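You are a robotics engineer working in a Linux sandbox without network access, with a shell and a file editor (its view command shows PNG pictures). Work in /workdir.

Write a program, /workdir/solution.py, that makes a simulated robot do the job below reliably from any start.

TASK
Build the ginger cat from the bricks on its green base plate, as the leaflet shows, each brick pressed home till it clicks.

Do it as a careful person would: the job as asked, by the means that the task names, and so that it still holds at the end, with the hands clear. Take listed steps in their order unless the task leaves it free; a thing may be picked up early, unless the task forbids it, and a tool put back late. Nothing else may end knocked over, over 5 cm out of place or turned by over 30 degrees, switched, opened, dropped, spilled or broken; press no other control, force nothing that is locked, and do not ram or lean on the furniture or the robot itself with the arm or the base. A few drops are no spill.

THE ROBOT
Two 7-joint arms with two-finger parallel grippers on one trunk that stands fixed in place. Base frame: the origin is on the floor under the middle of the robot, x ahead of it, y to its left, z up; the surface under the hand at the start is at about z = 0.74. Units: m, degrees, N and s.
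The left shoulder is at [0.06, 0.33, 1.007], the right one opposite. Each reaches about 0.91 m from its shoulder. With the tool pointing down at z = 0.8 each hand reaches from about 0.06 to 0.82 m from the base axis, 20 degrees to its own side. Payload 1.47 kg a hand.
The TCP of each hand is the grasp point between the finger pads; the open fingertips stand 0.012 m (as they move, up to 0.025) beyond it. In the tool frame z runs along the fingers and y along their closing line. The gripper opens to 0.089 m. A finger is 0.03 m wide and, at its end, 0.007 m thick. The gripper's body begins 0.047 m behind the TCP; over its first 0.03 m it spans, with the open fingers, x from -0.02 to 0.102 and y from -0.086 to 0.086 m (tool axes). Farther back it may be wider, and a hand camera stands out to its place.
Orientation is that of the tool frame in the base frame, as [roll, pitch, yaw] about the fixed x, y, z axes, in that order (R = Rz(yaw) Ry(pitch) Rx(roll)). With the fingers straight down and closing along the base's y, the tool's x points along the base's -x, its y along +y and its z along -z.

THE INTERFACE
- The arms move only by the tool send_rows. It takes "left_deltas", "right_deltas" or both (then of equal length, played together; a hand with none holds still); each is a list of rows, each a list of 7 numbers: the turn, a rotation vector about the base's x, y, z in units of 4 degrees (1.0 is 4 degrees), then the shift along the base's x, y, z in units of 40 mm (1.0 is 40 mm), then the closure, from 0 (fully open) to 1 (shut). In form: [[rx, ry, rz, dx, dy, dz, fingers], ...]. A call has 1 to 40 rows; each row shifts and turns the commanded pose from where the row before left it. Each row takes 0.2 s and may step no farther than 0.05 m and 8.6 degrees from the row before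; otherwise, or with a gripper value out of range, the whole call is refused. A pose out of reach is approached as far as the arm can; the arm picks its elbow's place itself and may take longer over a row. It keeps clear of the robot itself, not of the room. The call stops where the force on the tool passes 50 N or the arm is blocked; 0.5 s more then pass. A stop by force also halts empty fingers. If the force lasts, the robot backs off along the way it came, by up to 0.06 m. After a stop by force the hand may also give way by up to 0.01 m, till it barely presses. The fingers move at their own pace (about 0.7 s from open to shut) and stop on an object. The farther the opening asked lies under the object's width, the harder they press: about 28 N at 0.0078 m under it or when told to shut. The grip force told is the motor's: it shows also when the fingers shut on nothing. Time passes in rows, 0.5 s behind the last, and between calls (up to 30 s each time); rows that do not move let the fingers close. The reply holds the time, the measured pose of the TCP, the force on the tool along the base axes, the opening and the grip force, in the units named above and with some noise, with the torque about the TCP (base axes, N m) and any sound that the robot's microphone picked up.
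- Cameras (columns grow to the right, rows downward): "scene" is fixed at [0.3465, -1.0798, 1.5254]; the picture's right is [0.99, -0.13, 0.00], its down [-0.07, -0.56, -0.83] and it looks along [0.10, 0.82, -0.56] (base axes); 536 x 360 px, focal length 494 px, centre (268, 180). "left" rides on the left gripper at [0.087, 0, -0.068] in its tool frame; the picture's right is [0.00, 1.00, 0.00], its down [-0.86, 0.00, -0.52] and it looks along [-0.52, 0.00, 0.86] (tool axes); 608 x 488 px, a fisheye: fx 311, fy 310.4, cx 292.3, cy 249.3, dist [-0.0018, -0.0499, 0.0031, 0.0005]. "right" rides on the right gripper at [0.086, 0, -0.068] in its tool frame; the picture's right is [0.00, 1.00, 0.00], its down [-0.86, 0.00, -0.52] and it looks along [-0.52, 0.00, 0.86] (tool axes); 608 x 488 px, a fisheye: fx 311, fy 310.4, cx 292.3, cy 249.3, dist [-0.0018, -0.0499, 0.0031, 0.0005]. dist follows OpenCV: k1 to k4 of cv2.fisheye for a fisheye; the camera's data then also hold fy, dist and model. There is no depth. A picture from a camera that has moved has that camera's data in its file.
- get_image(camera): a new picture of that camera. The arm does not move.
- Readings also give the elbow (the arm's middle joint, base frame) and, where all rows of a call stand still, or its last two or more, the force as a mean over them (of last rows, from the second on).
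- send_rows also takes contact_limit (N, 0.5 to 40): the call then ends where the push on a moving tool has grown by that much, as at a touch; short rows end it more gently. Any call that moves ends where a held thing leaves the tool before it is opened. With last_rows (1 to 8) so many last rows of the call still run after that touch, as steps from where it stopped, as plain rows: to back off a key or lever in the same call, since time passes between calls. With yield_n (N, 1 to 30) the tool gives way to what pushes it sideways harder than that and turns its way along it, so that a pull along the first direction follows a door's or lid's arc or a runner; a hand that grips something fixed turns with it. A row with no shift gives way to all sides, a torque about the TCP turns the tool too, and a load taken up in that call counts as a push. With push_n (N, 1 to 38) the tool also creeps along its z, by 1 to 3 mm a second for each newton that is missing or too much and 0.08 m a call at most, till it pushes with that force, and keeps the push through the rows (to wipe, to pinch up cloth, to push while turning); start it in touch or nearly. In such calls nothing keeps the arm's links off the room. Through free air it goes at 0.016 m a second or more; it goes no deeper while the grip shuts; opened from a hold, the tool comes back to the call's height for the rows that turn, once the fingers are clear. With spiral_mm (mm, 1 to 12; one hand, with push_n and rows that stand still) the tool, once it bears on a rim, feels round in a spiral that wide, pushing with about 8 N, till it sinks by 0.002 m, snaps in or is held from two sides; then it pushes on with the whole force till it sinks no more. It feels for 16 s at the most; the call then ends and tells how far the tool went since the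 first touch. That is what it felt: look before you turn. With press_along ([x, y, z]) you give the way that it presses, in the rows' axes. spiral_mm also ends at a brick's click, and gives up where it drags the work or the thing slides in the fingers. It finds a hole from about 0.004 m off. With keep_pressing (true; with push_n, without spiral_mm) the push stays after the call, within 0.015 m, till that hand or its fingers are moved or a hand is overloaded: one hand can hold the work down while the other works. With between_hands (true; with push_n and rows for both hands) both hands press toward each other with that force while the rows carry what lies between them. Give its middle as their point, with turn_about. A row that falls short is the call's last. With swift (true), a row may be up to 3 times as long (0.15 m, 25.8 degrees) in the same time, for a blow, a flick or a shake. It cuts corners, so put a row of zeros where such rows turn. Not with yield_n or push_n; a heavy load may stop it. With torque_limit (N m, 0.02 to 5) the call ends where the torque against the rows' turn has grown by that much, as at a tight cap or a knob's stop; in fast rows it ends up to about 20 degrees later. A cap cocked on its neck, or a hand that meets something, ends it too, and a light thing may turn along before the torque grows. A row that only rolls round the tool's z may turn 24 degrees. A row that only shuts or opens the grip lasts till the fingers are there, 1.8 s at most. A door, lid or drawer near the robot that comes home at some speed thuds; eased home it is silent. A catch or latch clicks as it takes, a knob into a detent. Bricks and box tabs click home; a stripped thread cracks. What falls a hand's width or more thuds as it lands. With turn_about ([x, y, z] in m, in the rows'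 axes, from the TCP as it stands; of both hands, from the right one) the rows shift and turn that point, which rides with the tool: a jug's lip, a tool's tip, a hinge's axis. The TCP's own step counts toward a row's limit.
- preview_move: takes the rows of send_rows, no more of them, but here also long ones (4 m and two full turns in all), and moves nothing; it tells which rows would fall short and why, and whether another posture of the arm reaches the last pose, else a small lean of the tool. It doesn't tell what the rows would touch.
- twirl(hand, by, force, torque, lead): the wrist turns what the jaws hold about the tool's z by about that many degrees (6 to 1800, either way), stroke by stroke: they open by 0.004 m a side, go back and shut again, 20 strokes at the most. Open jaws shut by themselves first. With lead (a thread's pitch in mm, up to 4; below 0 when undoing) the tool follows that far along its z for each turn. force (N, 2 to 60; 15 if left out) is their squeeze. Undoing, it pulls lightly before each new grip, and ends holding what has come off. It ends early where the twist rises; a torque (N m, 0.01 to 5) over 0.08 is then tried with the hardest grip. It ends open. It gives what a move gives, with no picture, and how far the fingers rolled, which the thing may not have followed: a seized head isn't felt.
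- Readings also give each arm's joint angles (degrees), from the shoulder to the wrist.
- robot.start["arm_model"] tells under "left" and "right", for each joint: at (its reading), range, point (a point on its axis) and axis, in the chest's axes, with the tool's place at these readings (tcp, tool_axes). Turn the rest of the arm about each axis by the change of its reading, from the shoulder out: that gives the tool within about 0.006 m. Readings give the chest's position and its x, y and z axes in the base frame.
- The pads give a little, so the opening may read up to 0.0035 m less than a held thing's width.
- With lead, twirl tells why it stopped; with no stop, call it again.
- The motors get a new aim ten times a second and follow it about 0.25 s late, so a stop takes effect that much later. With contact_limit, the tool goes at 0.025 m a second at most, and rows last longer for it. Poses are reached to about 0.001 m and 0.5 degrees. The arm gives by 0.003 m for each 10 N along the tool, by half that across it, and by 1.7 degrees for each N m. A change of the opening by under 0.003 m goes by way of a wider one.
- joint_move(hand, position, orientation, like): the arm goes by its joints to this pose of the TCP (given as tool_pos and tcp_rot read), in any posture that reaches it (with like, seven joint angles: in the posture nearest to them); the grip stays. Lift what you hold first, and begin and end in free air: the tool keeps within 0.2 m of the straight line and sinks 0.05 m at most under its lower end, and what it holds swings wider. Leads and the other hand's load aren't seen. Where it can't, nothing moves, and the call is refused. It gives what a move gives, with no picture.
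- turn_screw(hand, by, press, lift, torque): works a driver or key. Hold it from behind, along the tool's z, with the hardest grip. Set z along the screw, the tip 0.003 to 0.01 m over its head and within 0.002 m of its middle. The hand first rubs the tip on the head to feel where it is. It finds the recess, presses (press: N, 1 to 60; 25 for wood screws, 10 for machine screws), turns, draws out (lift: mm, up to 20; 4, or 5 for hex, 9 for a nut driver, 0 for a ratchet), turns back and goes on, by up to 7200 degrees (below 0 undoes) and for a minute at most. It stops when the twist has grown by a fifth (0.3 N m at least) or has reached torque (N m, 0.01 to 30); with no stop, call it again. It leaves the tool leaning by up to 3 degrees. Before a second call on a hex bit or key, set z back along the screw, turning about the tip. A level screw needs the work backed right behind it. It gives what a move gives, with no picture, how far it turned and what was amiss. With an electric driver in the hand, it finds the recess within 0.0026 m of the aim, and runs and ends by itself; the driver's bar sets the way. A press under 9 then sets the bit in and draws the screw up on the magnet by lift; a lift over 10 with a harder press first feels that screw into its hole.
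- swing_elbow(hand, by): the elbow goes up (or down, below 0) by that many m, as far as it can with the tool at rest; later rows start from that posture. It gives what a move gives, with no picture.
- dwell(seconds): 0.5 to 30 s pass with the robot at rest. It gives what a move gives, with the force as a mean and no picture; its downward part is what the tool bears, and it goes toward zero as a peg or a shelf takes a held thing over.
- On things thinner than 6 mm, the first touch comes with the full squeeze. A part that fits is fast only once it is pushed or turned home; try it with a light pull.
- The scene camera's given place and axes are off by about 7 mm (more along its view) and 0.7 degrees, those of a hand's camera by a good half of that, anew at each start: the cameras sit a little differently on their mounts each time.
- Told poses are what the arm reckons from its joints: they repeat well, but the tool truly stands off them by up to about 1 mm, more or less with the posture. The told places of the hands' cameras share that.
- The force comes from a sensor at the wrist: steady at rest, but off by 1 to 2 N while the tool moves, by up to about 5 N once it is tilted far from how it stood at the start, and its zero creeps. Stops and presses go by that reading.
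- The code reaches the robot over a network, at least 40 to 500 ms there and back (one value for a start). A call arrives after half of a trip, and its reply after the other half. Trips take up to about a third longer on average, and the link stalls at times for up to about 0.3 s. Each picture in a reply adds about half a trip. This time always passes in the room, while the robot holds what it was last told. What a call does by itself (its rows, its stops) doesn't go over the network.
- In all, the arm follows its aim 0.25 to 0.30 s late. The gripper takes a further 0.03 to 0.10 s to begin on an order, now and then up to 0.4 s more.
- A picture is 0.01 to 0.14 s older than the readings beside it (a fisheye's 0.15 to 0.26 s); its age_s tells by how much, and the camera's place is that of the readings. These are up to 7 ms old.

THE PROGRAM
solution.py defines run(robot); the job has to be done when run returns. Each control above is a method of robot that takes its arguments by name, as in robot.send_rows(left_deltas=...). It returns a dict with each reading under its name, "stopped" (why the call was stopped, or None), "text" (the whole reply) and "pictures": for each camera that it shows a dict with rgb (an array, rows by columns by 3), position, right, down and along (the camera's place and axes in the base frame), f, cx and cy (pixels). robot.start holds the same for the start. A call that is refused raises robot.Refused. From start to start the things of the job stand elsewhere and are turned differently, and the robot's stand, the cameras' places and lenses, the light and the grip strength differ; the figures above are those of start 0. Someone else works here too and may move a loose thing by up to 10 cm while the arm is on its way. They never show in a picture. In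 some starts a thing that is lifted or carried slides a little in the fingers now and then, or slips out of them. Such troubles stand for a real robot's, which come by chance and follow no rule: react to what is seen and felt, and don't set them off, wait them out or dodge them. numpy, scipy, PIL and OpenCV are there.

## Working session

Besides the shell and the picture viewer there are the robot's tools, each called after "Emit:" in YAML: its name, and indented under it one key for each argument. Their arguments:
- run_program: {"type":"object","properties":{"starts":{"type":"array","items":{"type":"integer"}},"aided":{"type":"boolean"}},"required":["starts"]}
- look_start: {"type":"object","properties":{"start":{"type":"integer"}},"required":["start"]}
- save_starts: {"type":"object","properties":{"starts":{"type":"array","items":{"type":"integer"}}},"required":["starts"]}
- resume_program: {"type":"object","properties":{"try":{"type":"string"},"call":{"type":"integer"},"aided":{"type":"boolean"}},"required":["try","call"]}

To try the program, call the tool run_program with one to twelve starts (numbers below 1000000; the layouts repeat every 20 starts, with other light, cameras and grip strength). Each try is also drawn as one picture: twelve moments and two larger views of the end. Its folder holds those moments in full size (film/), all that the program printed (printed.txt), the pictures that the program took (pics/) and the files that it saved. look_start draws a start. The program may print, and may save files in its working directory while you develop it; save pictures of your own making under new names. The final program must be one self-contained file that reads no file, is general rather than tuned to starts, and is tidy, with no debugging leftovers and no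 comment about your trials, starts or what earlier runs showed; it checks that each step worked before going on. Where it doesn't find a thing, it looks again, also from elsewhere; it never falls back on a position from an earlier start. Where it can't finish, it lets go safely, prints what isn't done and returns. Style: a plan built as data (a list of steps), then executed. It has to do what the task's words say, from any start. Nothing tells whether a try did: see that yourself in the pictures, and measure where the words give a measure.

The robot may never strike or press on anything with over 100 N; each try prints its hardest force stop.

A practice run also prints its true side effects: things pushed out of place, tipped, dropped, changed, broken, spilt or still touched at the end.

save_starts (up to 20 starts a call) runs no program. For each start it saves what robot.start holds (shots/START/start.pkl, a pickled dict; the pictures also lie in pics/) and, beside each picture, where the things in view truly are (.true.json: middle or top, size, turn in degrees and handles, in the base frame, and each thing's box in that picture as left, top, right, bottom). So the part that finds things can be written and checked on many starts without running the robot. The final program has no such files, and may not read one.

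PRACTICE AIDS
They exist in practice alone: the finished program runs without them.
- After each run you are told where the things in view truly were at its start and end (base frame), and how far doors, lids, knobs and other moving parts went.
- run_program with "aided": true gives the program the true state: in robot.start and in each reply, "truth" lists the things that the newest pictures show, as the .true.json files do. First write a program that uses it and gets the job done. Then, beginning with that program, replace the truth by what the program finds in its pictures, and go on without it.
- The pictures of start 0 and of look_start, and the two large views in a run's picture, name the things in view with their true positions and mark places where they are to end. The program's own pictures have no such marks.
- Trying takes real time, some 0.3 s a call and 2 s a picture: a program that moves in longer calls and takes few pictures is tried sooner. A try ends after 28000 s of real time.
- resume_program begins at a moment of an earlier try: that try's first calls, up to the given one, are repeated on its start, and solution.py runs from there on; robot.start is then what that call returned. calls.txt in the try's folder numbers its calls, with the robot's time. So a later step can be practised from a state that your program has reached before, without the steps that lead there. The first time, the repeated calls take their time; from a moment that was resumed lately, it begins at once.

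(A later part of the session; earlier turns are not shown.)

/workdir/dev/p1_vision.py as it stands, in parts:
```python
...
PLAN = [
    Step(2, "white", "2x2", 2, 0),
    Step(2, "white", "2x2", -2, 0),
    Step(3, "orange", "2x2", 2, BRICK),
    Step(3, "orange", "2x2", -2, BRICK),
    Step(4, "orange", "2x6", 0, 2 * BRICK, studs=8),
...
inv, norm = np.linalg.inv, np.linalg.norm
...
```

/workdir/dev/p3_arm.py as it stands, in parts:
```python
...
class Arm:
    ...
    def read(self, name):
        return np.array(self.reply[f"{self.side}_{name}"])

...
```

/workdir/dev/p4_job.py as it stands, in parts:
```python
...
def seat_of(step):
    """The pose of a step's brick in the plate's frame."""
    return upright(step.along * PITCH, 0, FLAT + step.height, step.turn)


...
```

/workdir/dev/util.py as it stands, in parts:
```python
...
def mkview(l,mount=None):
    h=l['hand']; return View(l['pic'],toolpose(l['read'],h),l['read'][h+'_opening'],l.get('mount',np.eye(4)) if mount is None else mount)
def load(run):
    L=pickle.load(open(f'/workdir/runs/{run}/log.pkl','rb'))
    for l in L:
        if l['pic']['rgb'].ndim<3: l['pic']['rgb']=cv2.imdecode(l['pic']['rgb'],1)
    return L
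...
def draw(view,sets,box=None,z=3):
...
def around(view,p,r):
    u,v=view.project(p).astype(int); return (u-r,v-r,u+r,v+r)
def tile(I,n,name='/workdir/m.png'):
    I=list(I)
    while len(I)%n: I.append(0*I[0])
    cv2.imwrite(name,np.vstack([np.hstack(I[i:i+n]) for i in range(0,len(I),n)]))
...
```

```bash
cd /workdir && sed -n 351,494p runs/012_start108/trace.txt | grep -v " gap " | grep -v "  0.55 \|  0.9 \|  0.75 " | cut -c1-170; sed -n 28,162p runs/012_start108/trace.txt | grep "hover\|touch\|seated\|==" | cut -c1-120
```

```text
372/65 == brown 2x2 of panel 7
374/65 way 1.9 left (brown 2x2) [0.505 0.231 0.750] twist 67.2 299 lean 7.02e-15 0
376/66 close-up [0.28 0.01 -0.03] 0.0432 0.596 room 0.0374
379/66 gripped 0.0315 27.7 [0.200 -0.200 0.900] [-0.80 0.51 0.41] [-0.00 0.00 0.04]
382/67 held [2.53 -0.50 -0.01] [-0.00 0.03 0.04] 0.42 free [2.90 -0.47 -0.51] [-0.01 0.72 0.07] 0.45
382/67 plate (0.514) ([370.40 -72.39 739.89] -109 [-0.29 0.04])
385/68 held [0.78 0.09 -0.00] [-0.00 0.01 -0.06] 0.435 free [1.31 0.13 -0.56] [-0.01 0.10 -0.08] 0.453
385/68 plate (0.549) ([370.40 -72.54 740.20] -109 [-0.28 -0.03])
386/68       hover [-0.40 -0.26 6.30] [0.17 -0.13 -0.24] F [0.00 0.00 0.00] M [-0.08 0.01 0.00] (J (154 -60 -88 117 -62 79 160) t 698 786)
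387/68       touch [-0.43 -0.42 4.29] [0.27 -0.13 -0.24] F [-0.63 -0.65 2.50] M [-0.06 -0.00 0.00]
388/68       0.3 [-0.13 -0.17 4.20] [0.37 -0.23 -0.14] F [-1.48 -0.33 6.90] M [0.01 -0.02 0.02]
392/68       1 [-0.52 -1.26 3.83] [1.07 -1.03 -0.14] F [0.59 2.22 18.81] M [0.15 -0.19 0.02]
393/68       1 [-0.48 -1.35 3.83] [1.07 -1.03 -0.14] F [0.56 2.00 19.01] M [0.14 -0.17 0.02]
396/69 held [-0.29 0.02 -0.00] [-0.00 0.01 -0.00] 0.431 free [0.39 0.05 -0.67] [-0.00 0.00 -0.08] 0.445
396/69 plate (0.564) ([370.41 -72.36 739.99] -109 [-0.37 0.10])
397/69       hover [-0.98 -0.99 6.09] [0.06 -0.24 -0.17] F [0.00 0.00 0.00] M [-0.07 -0.00 0.01] (J (154 -60 -88 117 -62 79 160) t 714 810)
398/69       touch [-0.16 -0.54 4.39] [0.16 -0.24 -0.07] F [-0.82 -0.41 3.50] M [-0.01 0.01 0.02]
399/69       0.3 [-0.37 -0.65 4.39] [0.26 -0.14 -0.17] F [0.49 0.99 4.91] M [-0.01 -0.08 -0.00]
403/69       1 [-0.24 -1.24 4.20] [0.86 -0.64 -0.07] F [0.32 2.22 19.42] M [0.08 -0.17 0.02]
404/69       1 [-0.18 -1.12 4.20] [0.86 -0.64 -0.17] F [-0.10 0.38 20.00] M [0.05 -0.15 0.01]
407/70 held [0.01 0.00 -0.00] [-0.00 0.00 0.20] 0.426 free [0.63 0.09 -0.63] [0.00 -0.06 0.18] 0.45
407/70 plate (0.546) ([370.55 -72.32 740.03] -109 [-0.37 0.14])
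408/70       hover [-0.23 -0.76 6.30] [-0.14 0.12 0.04] F [0.00 0.00 0.00] M [-0.06 -0.00 0.01] (J (155 -61 -88 116 -62 80 160) t 730 835)
409/70       touch [0.45 -0.37 4.31] [-0.04 0.02 0.04] F [0.12 0.24 2.50] M [-0.02 -0.05 0.01]
410/70       0.3 [0.49 -0.35 4.22] [0.26 -0.18 0.04] F [0.86 0.80 5.61] M [0.03 -0.08 -0.00]
414/70       1 [-0.00 -0.82 3.82] [0.86 -0.58 0.14] F [-0.58 1.69 20.71] M [0.11 -0.11 0.02]
415/70       1 [0.01 -0.77 3.83] [0.76 -0.68 0.04] F [0.93 0.74 18.81] M [0.11 -0.15 -0.00]
418/71 held [-0.10 -0.20 -0.00] [-0.00 0.02 0.06] 0.412 free [0.67 -0.13 -0.78] [0.03 0.07 -0.09] 0.439
418/71 plate (0.553) ([370.84 -71.63 740.01] -109 [-0.43 0.09])
419/71       hover [-0.26 -0.34 6.47] [-0.08 0.19 -0.17] F [0.00 0.00 0.00] M [-0.09 -0.01 -0.00] (J (155 -61 -88 116 -62 80 159) t 746 858)
420/71       touch [0.09 -0.73 4.27] [-0.08 0.19 -0.17] F [-0.51 -0.09 2.90] M [-0.10 -0.02 0.01]
421/71       0.3 [0.18 -1.04 4.17] [0.12 0.09 -0.17] F [-1.28 0.25 6.10] M [-0.08 -0.01 -0.00]
425/71       1 [-0.53 -1.30 3.98] [0.52 -0.51 -0.17] F [0.11 0.64 20.81] M [-0.11 -0.13 0.01]
426/71       1 [-0.49 -1.40 3.98] [0.52 -0.51 -0.17] F [1.03 1.08 18.91] M [-0.07 -0.12 0.01]
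429/72 held [0.13 0.19 0.00] [-0.00 0.00 0.09] 0.41 free [0.39 0.21 -0.24] [-0.01 -0.07 0.10] 0.417
429/72 plate (0.545) ([371.22 -71.57 740.15] -110 [-0.40 0.05])
430/72       hover [0.60 -0.61 6.56] [-0.11 0.23 0.22] F [0.00 0.00 0.00] M [-0.05 0.00 -0.00] (J (155 -61 -87 116 -62 80 159) t 762 882)
431/72       touch [0.79 -1.24 4.26] [-0.01 0.13 0.22] F [-0.47 -0.50 2.60] M [-0.06 -0.01 -0.00]
432/72       0.3 [0.56 -0.93 3.98] [0.08 -0.26 -0.18] F [0.14 0.76 5.11] M [0.00 -0.07 0.01]
436/72       1 [0.96 -1.59 3.69] [0.78 -0.77 0.02] F [0.57 2.41 19.32] M [0.04 -0.15 0.02]
437/72       1 [1.02 -1.51 3.69] [0.68 -0.77 -0.08] F [-0.22 0.74 19.81] M [-0.02 -0.16 0.01]
440/73 held [0.12 0.12 -0.00] [-0.00 -0.00 -0.06] 0.44 free [0.49 0.15 -0.34] [0.00 -0.12 -0.08] 0.448
440/73 plate (0.57) ([370.44 -71.00 740.02] -110 [-0.43 -0.04])
441/73       hover [0.10 -0.83 6.77] [-0.08 0.12 -0.20] F [0.00 0.00 0.00] M [-0.08 -0.03 -0.00] (J (155 -61 -88 116 -62 80 158) t 778 904)
442/73       touch [0.24 -0.28 3.97] [0.02 0.12 -0.20] F [0.69 0.13 2.00] M [-0.03 -0.03 0.01]
443/73       0.3 [0.27 -0.40 3.87] [0.22 0.01 -0.10] F [-0.45 0.32 6.10] M [0.00 -0.04 0.02]
447/73       1 [0.05 -1.10 3.58] [0.62 -0.39 -0.00] F [0.45 2.47 18.82] M [-0.01 0.01 0.01]
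448/73       1 [0.01 -1.05 3.58] [0.52 -0.39 -0.01] F [-0.51 0.40 21.30] M [-0.05 0.05 0.01]
451/74 held [-0.49 -0.08 -0.00] [0.00 0.01 -0.03] 0.433 free [0.18 -0.01 -0.64] [0.01 -0.13 -0.06] 0.453
451/74 plate (0.551) ([370.70 -70.89 740.15] -110 [-0.50 -0.04])
452/74       hover [0.28 -0.56 6.94] [-0.10 0.02 0.08] F [0.00 0.00 0.00] M [-0.09 0.00 0.00] (J (154 -61 -88 116 -62 80 158) t 794 925)
453/74       touch [0.17 -0.20 3.84] [-0.00 0.02 0.08] F [0.119 0.250 0.802] M [-0.08 -0.01 -0.00]
454/74    ! left (heard: click) [0.390 -0.023 0.874] [0.90 -0.80 5.90] 0.0315
454/74       0.3 [0.16 -0.31 3.75] [0.10 -0.28 0.08] F [0.43 0.54 5.10] M [-0.07 -0.09 0.01]
456/75 held [0.43 0.13 -0.00] [-0.00 0.02 0.01] 0.431 free [0.78 0.19 -0.41] [-0.01 0.12 0.04] 0.445
456/75 plate (0.572) ([370.84 -71.09 740.15] -110 [-0.46 -0.06])
456/75 seated? left cam-x [-0.91 -0.29 3.85] [-0.05 -0.04 0.05] 1
458/75 == lime 1x2 of panel 8
459/75 way 2.09 left (lime 1x2) [0.553 0.307 0.750] twist 189 127 lean -7.02e-15 0
461/76 close-up [0.02 -0.70 0.05] -0.265 0.603 room 0.0576
464/76 gripped 0.0315 27.5 [0.30 -0.30 1.00] [-0.51 -0.78 -0.66] [0.10 0.10 0.10]
467/77 held [1.95 -1.33 -0.00] [-0.00 -0.02 -0.11] 0.498 free [0.76 -0.96 -2.05] [-0.00 -2.37 -0.09] 0.556
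467/77 plate (0.463) ([370.74 -71.36 740.26] -110 [-0.28 -0.06])
470/78 held [-0.20 0.43 0.00] [-0.00 -0.00 -0.03] 0.584 free [-0.86 0.42 -0.84] [-0.00 -0.43 -0.16] 0.578
470/78 plate (0.51) ([370.65 -71.21 740.62] -110 [-0.30 -0.15])
472/78       hover [-3.32 3.02 11.98] [0.41 -1.32 0.91] F [0.00 0.00 0.00] M [-0.05 0.01 0.01] (J (175 -61 -92 102 -62 83 -15) t 827 957)
473/78       touch [-2.91 3.62 8.29] [0.41 -1.32 0.91] F [0.00 -0.00 0.10] M [-0.04 0.00 0.00]
474/78       0.3 [-3.69 2.43 5.48] [0.502 -0.821 0.809] F [-0.09 -0.04 0.10] M [-0.04 -0.00 0.01]
478/78       1 [-4.23 -0.41 1.07] [0.51 -1.42 0.91] F [0.74 0.62 13.20] M [-0.06 -0.12 0.01]
479/78       1 [-4.20 -0.51 1.07] [0.51 -1.42 0.91] F [0.78 0.52 13.30] M [-0.06 -0.12 0.01]
481/79 held [0.05 -0.20 -0.00] [0.00 0.00 0.09] 0.584 free [-0.25 -0.16 -0.37] [0.01 -0.14 0.07] 0.585
481/79 plate (0.519) ([370.56 -71.18 740.51] -110 [0.03 0.12])
481/79 seated? left cam+x [-3.99 1.56 1.72] [-0.12 -1.09 1.09] 0
484/80 plate (0.449) ([370.78 -71.29 740.07] -110 [0.01 0.08])
486/80 thumb
488/80       0.3 [-0.81 -0.40 -0.10] [-0.11 0.20 0.00] F [-0.72 -0.37 3.50] M [-0.02 0.02 0.01]
492/80       1 [-1.23 -0.40 -0.30] [0.61 -0.18 0.00] F [1.36 2.10 17.70] M [0.04 0.12 -0.02]
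493/80       1 [-1.16 -0.32 -0.40] [0.50 -0.09 0.00] F [-0.28 0.75 18.40] M [-0.02 0.18 -0.01]
496/80 == orange 2x2 of panel 8
497/80 way 2.46 left (orange 2x2) [0.689 0.164 0.750] twist 248 305 lean 7.02e-15 0
499/81 close-up [0.23 0.10 -0.02] 0.975 0.59 room 0.0106
502/81 gripped 0.0315 27.9 [0.300 0.100 0.900] [0.37 0.43 -0.58] [0.20 0.20 -0.50]
505/82 held [-0.35 -0.64 -0.02] [-0.00 0.00 -0.14] 0.553 free [0.38 -0.65 -0.90] [0.00 0.55 -0.22] 0.601
505/82 plate (0.506) ([371.36 -71.73 740.57] -109 [-0.29 0.09])
507/82    ! left (stopped in row 5 (left hand): the force on the tool changed by as much as was asked; the commanded pose now lies on the row's line, as far along as th) 
509/83 held [0.23 0.19 -0.01] [-0.00 0.00 -0.13] 0.566 free [0.65 0.19 -0.60] [0.00 0.69 -0.15] 0.595
509/83 plate (0.505) ([371.44 -71.99 740.67] -109 [-0.23 -0.02])
511/83    ! left (stopped in row 6 (left hand): the force on the tool changed by as much as was asked; the commanded pose now lies on the row's line, as far along as th) 
513/84 held [-0.21 0.11 -0.02] [-0.00 -0.00 0.01] 0.544 free [0.50 0.11 -0.91] [0.01 0.76 -0.03] 0.586
513/84 plate (0.509) ([371.42 -72.07 740.54] -109 [-0.25 0.01])
515/84    ! left (stopped in row 5 (left hand): the force on the tool changed by as much as was asked; the commanded pose now lies on the row's line, as far along as th) 
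517/85 held [0.28 -0.06 -0.02] [-0.00 0.00 0.01] 0.545 free [0.87 -0.05 -0.77] [0.01 0.65 0.08] 0.582
517/85 plate (0.512) ([371.38 -72.03 740.76] -110 [-0.28 0.07])
519/85    ! left (stopped in row 6 (left hand): the force on the tool changed by as much as was asked; the commanded pose now lies on the row's line, as far along as th) 
521/86 held [-0.15 0.07 -0.02] [-0.00 -0.00 -0.07] 0.539 free [0.67 0.05 -0.85] [0.00 0.20 0.12] 0.576
521/86 plate (0.52) ([371.38 -71.94 741.08] -109 [-0.25 0.16])
523/86    ! left (stopped in row 5 (left hand): the force on the tool changed by as much as was asked; the commanded pose now lies on the row's line, as far along as th) 
523/86 == orange 2x2 of panel 8
32/13 == white 2x2 of panel 2
45/16       hover [-0.29 -0.62 6.54] [0.21 0.02 -0.26] F [0.00 0.00 0.00] M [-0.05 0.00 0.00] (J (67 5 -29 147 5 28 -39)
46/16       touch [-0.45 -0.45 3.54] [0.21 0.02 -0.36] F [-0.16 0.15 1.30] M [-0.05 -0.02 -0.02]
54/17 seated? right cam-x [-0.06 -0.05 0.34] [0.33 0.20 -0.35] 1
56/17 == white 2x2 of panel 2
70/20       hover [0.32 0.34 6.65] [0.00 -0.13 0.07] F [0.00 0.00 0.00] M [-0.06 0.05 0.00] (J (94 30 -47 122 33 42 97) 
71/20       touch [0.54 0.36 3.65] [0.10 -0.13 0.07] F [-0.16 0.16 0.40] M [-0.03 0.03 -0.01]
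77/21 seated? left cam-x [-0.17 0.23 0.15] [0.12 -0.17 0.27] 1
79/21 == orange 2x2 of panel 3
93/24       hover [0.46 -0.27 6.61] [0.09 -0.02 -0.20] F [0.00 0.00 0.00] M [-0.05 0.12 -0.01] (J (39 2 -2 147 0 32 -34)
94/24       touch [-0.05 -0.00 3.81] [0.09 -0.02 -0.20] F [-1.04 0.29 1.20] M [-0.03 0.03 0.03]
100/25 seated? right cam-x [-0.26 0.20 0.24] [0.32 0.19 0.05] 1
102/25 == orange 2x2 of panel 3
115/28       hover [0.05 -0.20 7.01] [0.10 -0.09 -0.06] F [0.00 0.00 0.00] M [-0.05 0.03 0.02] (J (35 10 7 136 -2 35 -27
116/28       touch [0.14 -0.17 4.01] [0.10 -0.09 -0.06] F [0.09 0.03 0.20] M [-0.03 0.07 0.02]
121/29 seated? right cam-x [-0.22 0.17 0.24] [0.20 0.13 -0.05] 1
123/29 == orange 2x6 of panel 4
137/32       hover [0.36 1.25 7.00] [0.03 -0.32 -0.25] F [0.00 0.00 0.00] M [-0.06 0.02 -0.01] (J (175 -36 -118 116 -41 
138/32       touch [0.25 0.70 3.10] [0.03 -0.32 -0.25] F [-0.13 0.38 0.60] M [-0.05 0.03 -0.01]
146/33 seated? left cam-x [0.48 0.49 -0.39] [0.19 -0.21 0.00] 1
148/33 == white 2x2 of panel 5
162/36       hover [0.59 0.28 7.36] [-0.17 0.01 0.29] F [0.00 0.00 0.00] M [-0.02 0.03 0.01] (J (38 -5 -1 146 1 40 -35) 
163/36       touch [-0.08 0.14 3.56] [-0.07 0.01 0.29] F [0.41 0.34 1.80] M [-0.06 0.11 0.01]
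168/37 seated? right cam-x [-0.20 0.01 0.36] [-0.06 0.14 0.04] 1
```

```bash
cd /workdir && cat > dev/t11.py <<'E'
exec(open('/workdir/dev/util.py').read())
L=load(sys.argv[1]); I=[]
for i in map(int,sys.argv[2:]):
    l=L[i]; v=mkview(l)
    step=PLAN[min(l['built'],17)]
    c=(l['plate']@seat_of(step))[:3,3]
    I.append(draw(v,[],around(v,c,100),3))
tile(I,3)
E
OMP_NUM_THREADS=1 python dev/t11.py 012_start108 45 48 49 77 79 80
```

```text
(no output)
```

View /workdir/m.png

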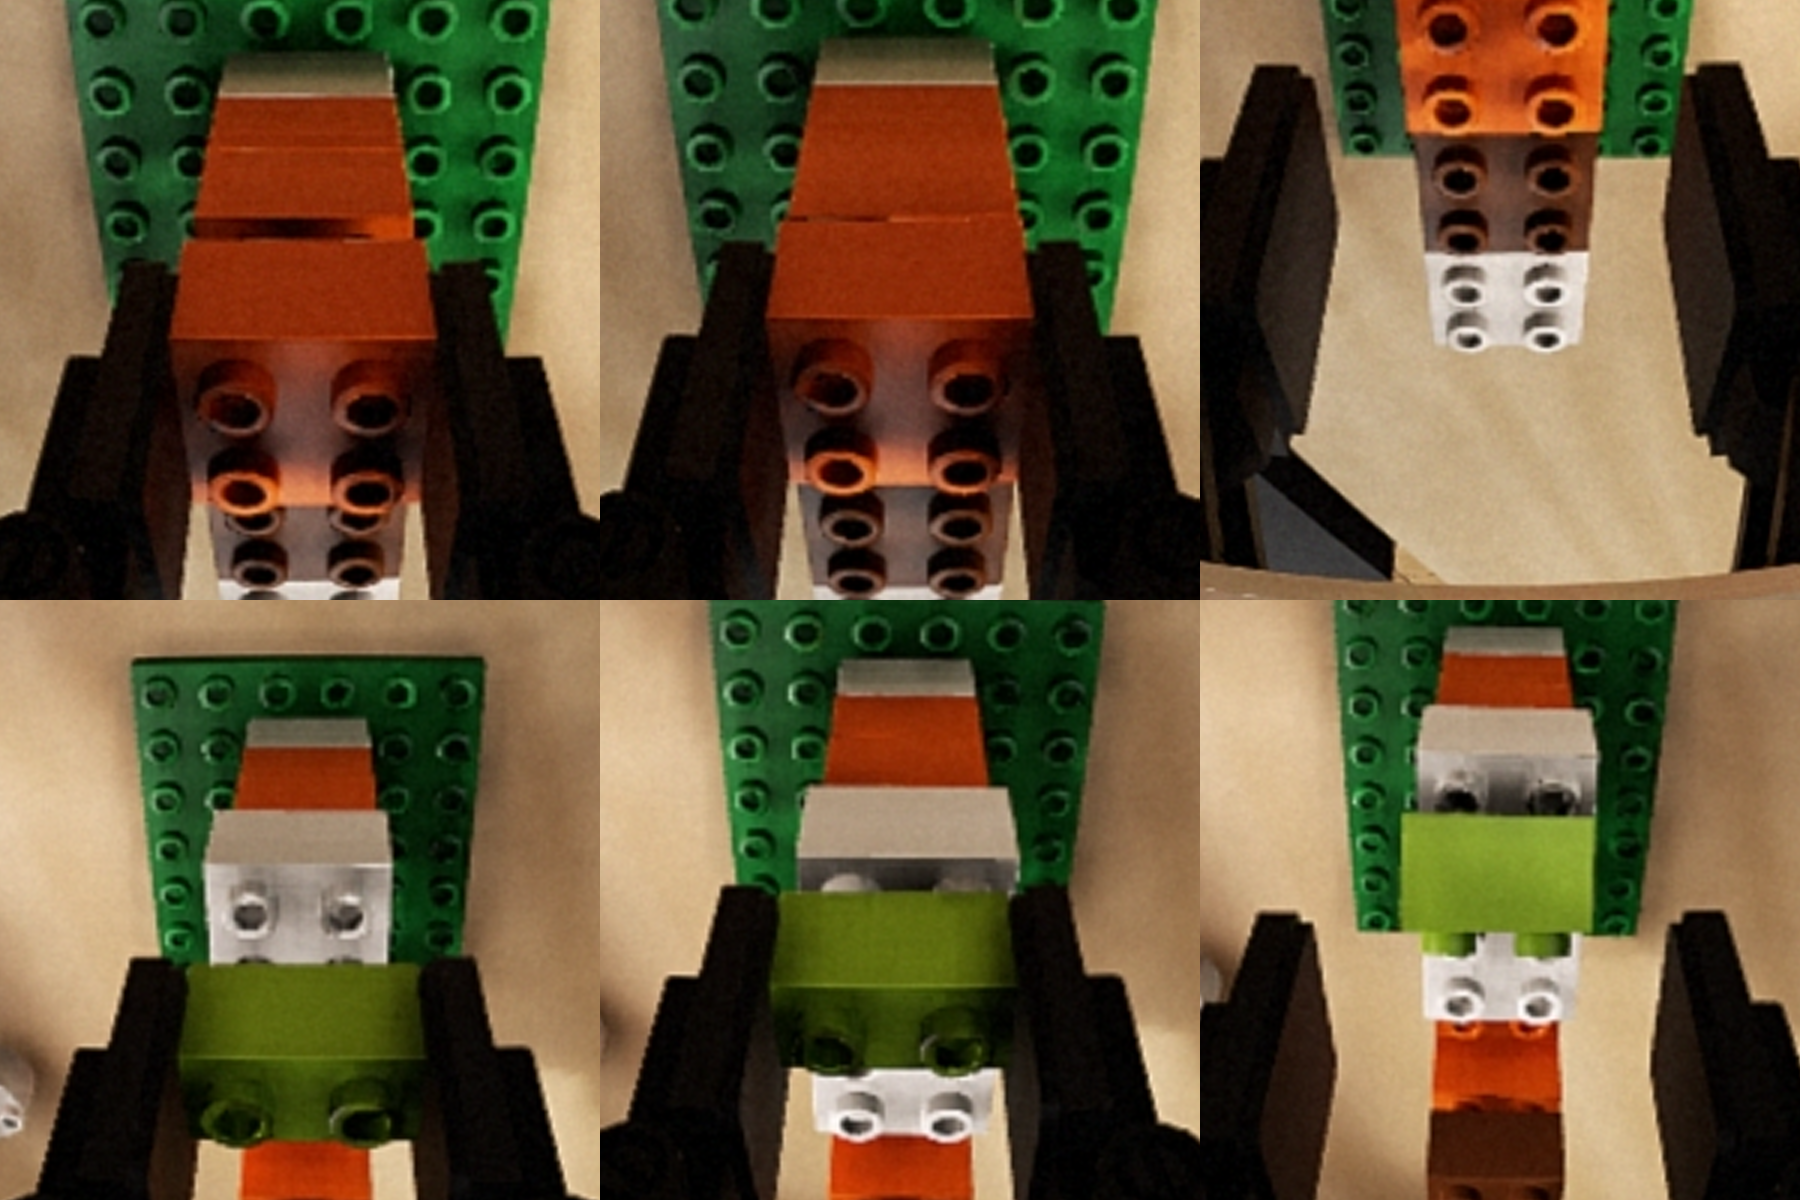

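```bash
cd /workdir && ls runs/012_start108/film runs/012_start108/pics | head -30; python - <<'E'
import json,glob
f=sorted(glob.glob('/workdir/shots/8/pics/*.true.json'))[0]
d=json.load(open(f)); print(f); print(json.dumps(d if isinstance(d,list) else d)[:900])
import pickle
s=pickle.load(open('/workdir/shots/8/start.pkl','rb'))
print(s['arm_model']['left']); print(s['arm_model']['right'])
E
sed -n 205,216p runs/012_start108/calls.txt | cut -c1-200
```

```text
runs/012_start108/film:
00_0s.png
01_59s.png
02_107s.png
03_158s.png
04_226s.png
05_290s.png
06_401s.png
07_497s.png
08_683s.png
09_935s.png
10_1040s.png
11_1169s.png

runs/012_start108/pics:
000_left.json
000_left.png
000_right.json
000_right.png
000_scene.json
000_scene.png
005_right.json
005_right.png
008_right.json
008_right.png
010_right.json
010_right.png
014_left.json
014_left.png
017_left.json
/workdir/shots/8/pics/000_left.true.json
{"time_s": 0.0, "things": [{"name": "green base plate", "centre": [0.375, -0.067, 0.745], "size": [0.128, 0.096, 0.011], "yaw": -108.0, "tilt": 0, "foot_top_z": [0.74, 0.751], "box": [9, 44, 117, 177]}, {"name": "white two-by-two brick", "centre": [0.228, -0.147, 0.752], "size": [0.032, 0.032, 0.023], "yaw": 99.0, "tilt": 0, "foot_top_z": [0.74, 0.763], "box": [8, 12, 55, 69]}, {"name": "white two-by-two brick", "centre": [0.489, -0.11, 0.752], "size": [0.032, 0.032, 0.023], "yaw": 70.0, "tilt": 0, "foot_top_z": [0.74, 0.763], "box": [36, 182, 63, 217]}, {"name": "orange two-by-two brick", "centre": [0.428, 0.383, 0.752], "size": [0.032, 0.032, 0.023], "yaw": 97.0, "tilt": 0, "foot_top_z": [0.74, 0.763], "box": [418, 114, 458, 153]}, {"name": "orange two-by-two brick", "centre": [0.44, -0.201, 0.752], "size": [0.032, 0.032, 0.023], "yaw": -151.0, "tilt": 0, "foot_top_z": [0.74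, 0.763], "
{'at': [80.62, -18.61, -60.31, 121.24, -17.26, 69.08, -152.02], 'range': [[-175.0, 175.0], [-116.0, 118.0], [-175.0, 175.0], [-3.0, 181.0], [-175.0, 175.0], [-95.0, 178.0], [-175.0, 175.0]], 'point': [[0.06, 0.33, 0.0], [0.06, 0.33, 0.0], [0.0448, 0.4223, 0.2777], [0.0938, 0.4054, 0.286], [0.4105, 0.2632, 0.2331], [0.4105, 0.2632, 0.2331], [0.4777, 0.2276, 0.1361]], 'axis': [[0.0, 0.0, -1.0], [0.9866, 0.163, 0.0], [0.052, -0.3149, -0.9477], [0.3545, 0.893, -0.2773], [-0.8252, 0.4382, 0.3563], [0.469, 0.8832, 0.0], [-0.0007, 0.0004, 1.0]], 'slides': [False, False, False, False, False, False, False], 'tcp': [0.4778, 0.2275, -0.0137], 'tool_axes': [[-1.0, -0.0002, -0.0007], [-0.0002, 1.0, -0.0004], [0.0007, -0.0004, -1.0]]}
{'at': [83.22, -27.13, -48.64, 116.92, -20.24, 82.26, -139.21], 'range': [[-175.0, 175.0], [-116.0, 118.0], [-175.0, 175.0], [-3.0, 181.0], [-175.0, 175.0], [-95.0, 178.0], [-175.0, 175.0]], 'point': [[0.06, -0.33, 0.0], [0.06, -0.33, 0.0], [0.0442, -0.4627, 0.2608], [0.087, -0.4367, 0.2766], [0.369, -0.2291, 0.3027], [0.369, -0.2291, 0.3027], [0.4267, -0.1795, 0.2057]], 'axis': [[0.0, 0.0, 1.0], [-0.993, 0.118, 0.0], [-0.0538, -0.4528, 0.89], [-0.5773, 0.7413, 0.3423], [0.7509, 0.6467, -0.1342], [-0.6526, 0.7577, -0.0006], [0.0008, -0.0002, -1.0]], 'slides': [False, False, False, False, False, False, False], 'tcp': [0.4268, -0.1795, 0.0559], 'tool_axes': [[-1.0, 0.0008, -0.0008], [0.0008, 1.0, -0.0002], [0.0008, -0.0002, -1.0]]}
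205 406.4 s get_image
206 408.2 s send_rows
207 411.4 s send_rows
208 412.9 s send_rows
209 414.3 s send_rows
210 419.3 s send_rows
211 419.4 s get_image
212 420.6 s send_rows
213 423.3 s send_rows
214 423.4 s get_image
215 425.2 s send_rows
216 426.8 s send_rows
```

```bash
cd /workdir && OMP_NUM_THREADS=1 python dev/t11.py 012_start108 55 59 67 68 74 75
```

```text
(no output)
```

View /workdir/m.png

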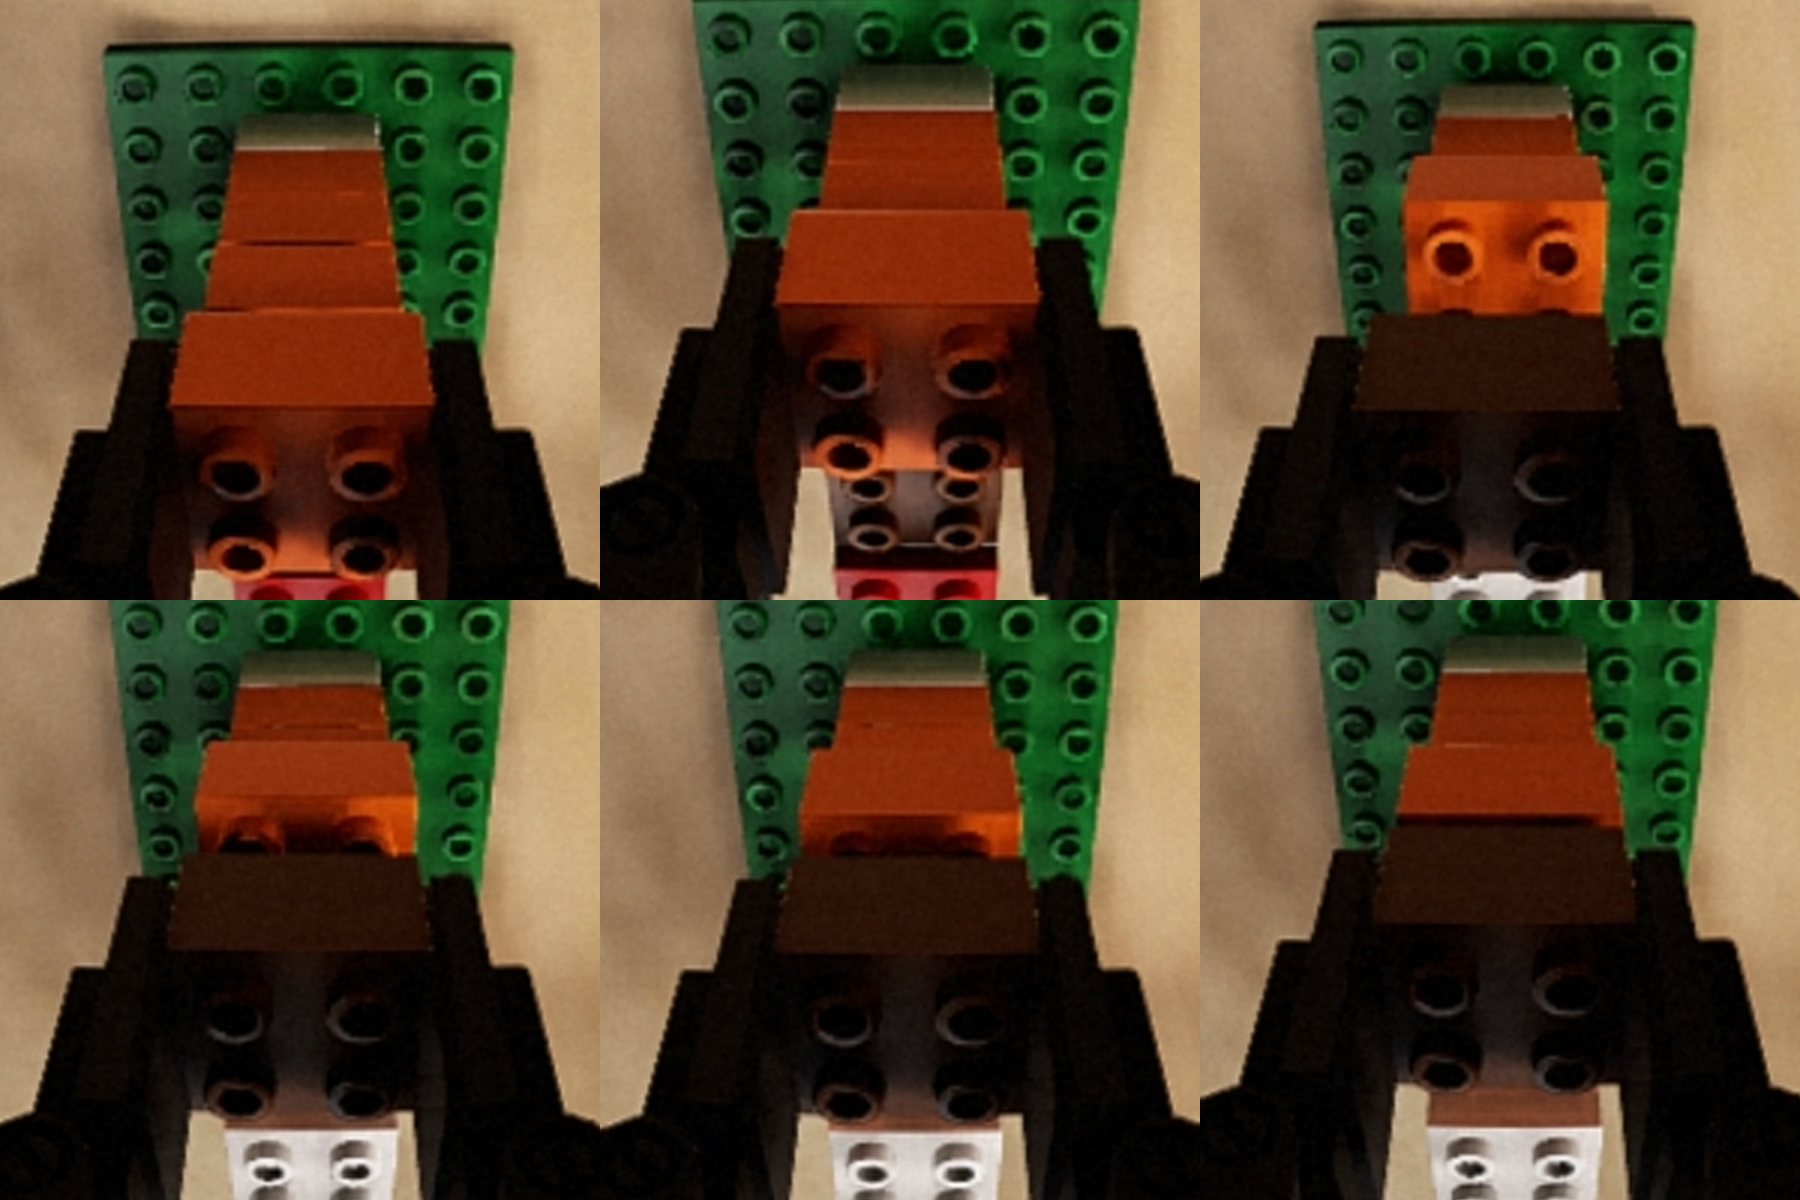

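```bash
cd /workdir
cat > /tmp/a.py <<'E'
exec(open('/workdir/dev/util.py').read())
L=load('012_start108')
for i,l in enumerate(L[:84]):
    h=l['hand']; r=l['read']
    if h=='left' and (i==0 or norm(np.array(r[h+'_tool_pos'])-L[i-1]['read'][h+'_tool_pos'])>.03): print(i,l['call'],np.array(r[h+'_tool_pos']),round(r[h+'_tcp_rot'][2]),np.round(r[h+'_joint angles']).astype(int),np.array(r[h+'_elbow']))
E
OMP_NUM_THREADS=1 python /tmp/a.py
```

```text
3 11 [ 0.47  -0.031  0.94 ] -90 [ 43  16  -2 102   1  63 -49] [0.156 0.242 1.275]
4 13 [0.469 0.169 0.94 ] -90 [ 31  -4 -10 126  -1  58 -68] [0.091 0.321 1.303]
5 15 [0.47 0.37 0.94] -90 [ 24 -10 -28 132  -6  58 -91] [0.063 0.356 1.304]
6 17 [ 0.415 -0.033  0.89 ] 169 [  48   12   -3  115    1   53 -146] [0.137 0.247 1.282]
7 19 [ 0.425 -0.077  0.89 ] -132 [ 58  19 -11 106   4  56 -87] [0.146 0.212 1.267]
8 21 [ 0.329 -0.062  0.89 ] -62 [ 69   7 -13 123   2  51  -8] [0.102 0.256 1.292]
9 23 [ 0.341 -0.03   0.89 ] 9 [ 68   3 -16 127   1  50  60] [0.099 0.274 1.297]
18 60 [0.295 0.159 0.827] -117 [ 85 -32 -54 161 -37  45 -54] [0.091 0.461 1.272]
19 66 [ 0.386 -0.037  0.814] 72 [ 98  26 -51 122  29  45 100] [0.08  0.167 1.255]
30 127 [0.333 0.092 0.823] -12 [121 -31 -82 147 -43  47  62] [0.178 0.426 1.263]
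31 133 [ 0.371 -0.071  0.831] 71 [ 175  -34 -118  116  -38   53  150] [0.248 0.299 1.236]
50 265 [0.324 0.339 0.821] 11 [ 69 -83 -75 162 -73  88  62] [0.002 0.618 1.057]
51 271 [ 0.358 -0.102  0.866] -108 [171 -71 -87 107 -71  88 -11] [0.342 0.322 1.103]
54 287 [0.428 0.382 0.824] -83 [ 85 -90 -79 141 -81  97 -37] [0.084 0.626 1.018]
55 293 [ 0.386 -0.025  0.875] 72 [154 -47 -94 119 -51  68 155] [0.277 0.377 1.206]
60 331 [ 0.39  -0.022  0.888] 71 [153 -46 -93 117 -50  70 153] [0.274 0.379 1.208]
66 376 [0.505 0.232 0.823] -125 [120 -97 -78 124 -89 104 -63] [0.249 0.559 0.984]
67 382 [ 0.385 -0.026  0.893] 71 [154 -60 -86 116 -61  81 160] [0.309 0.393 1.158]
76 461 [0.552 0.307 0.824] 7 [113 -82 -85 116 -81  91  56] [0.223 0.575 1.051]
77 467 [ 0.352 -0.123  0.908] -110 [175 -71 -83 101 -70  93 -12] [0.338 0.301 1.109]
80 484 [ 0.355 -0.121  0.918] -109 [175 -60 -89 100 -61  87 -14] [0.318 0.299 1.153]
81 499 [0.692 0.166 0.824] 54 [ 159  -62 -119   73  -54   74   94] [0.33  0.383 1.121]
82 505 [ 0.361 -0.097  0.914] 70 [ 172  -37 -104  108  -39   68  151] [0.251 0.307 1.234]
```

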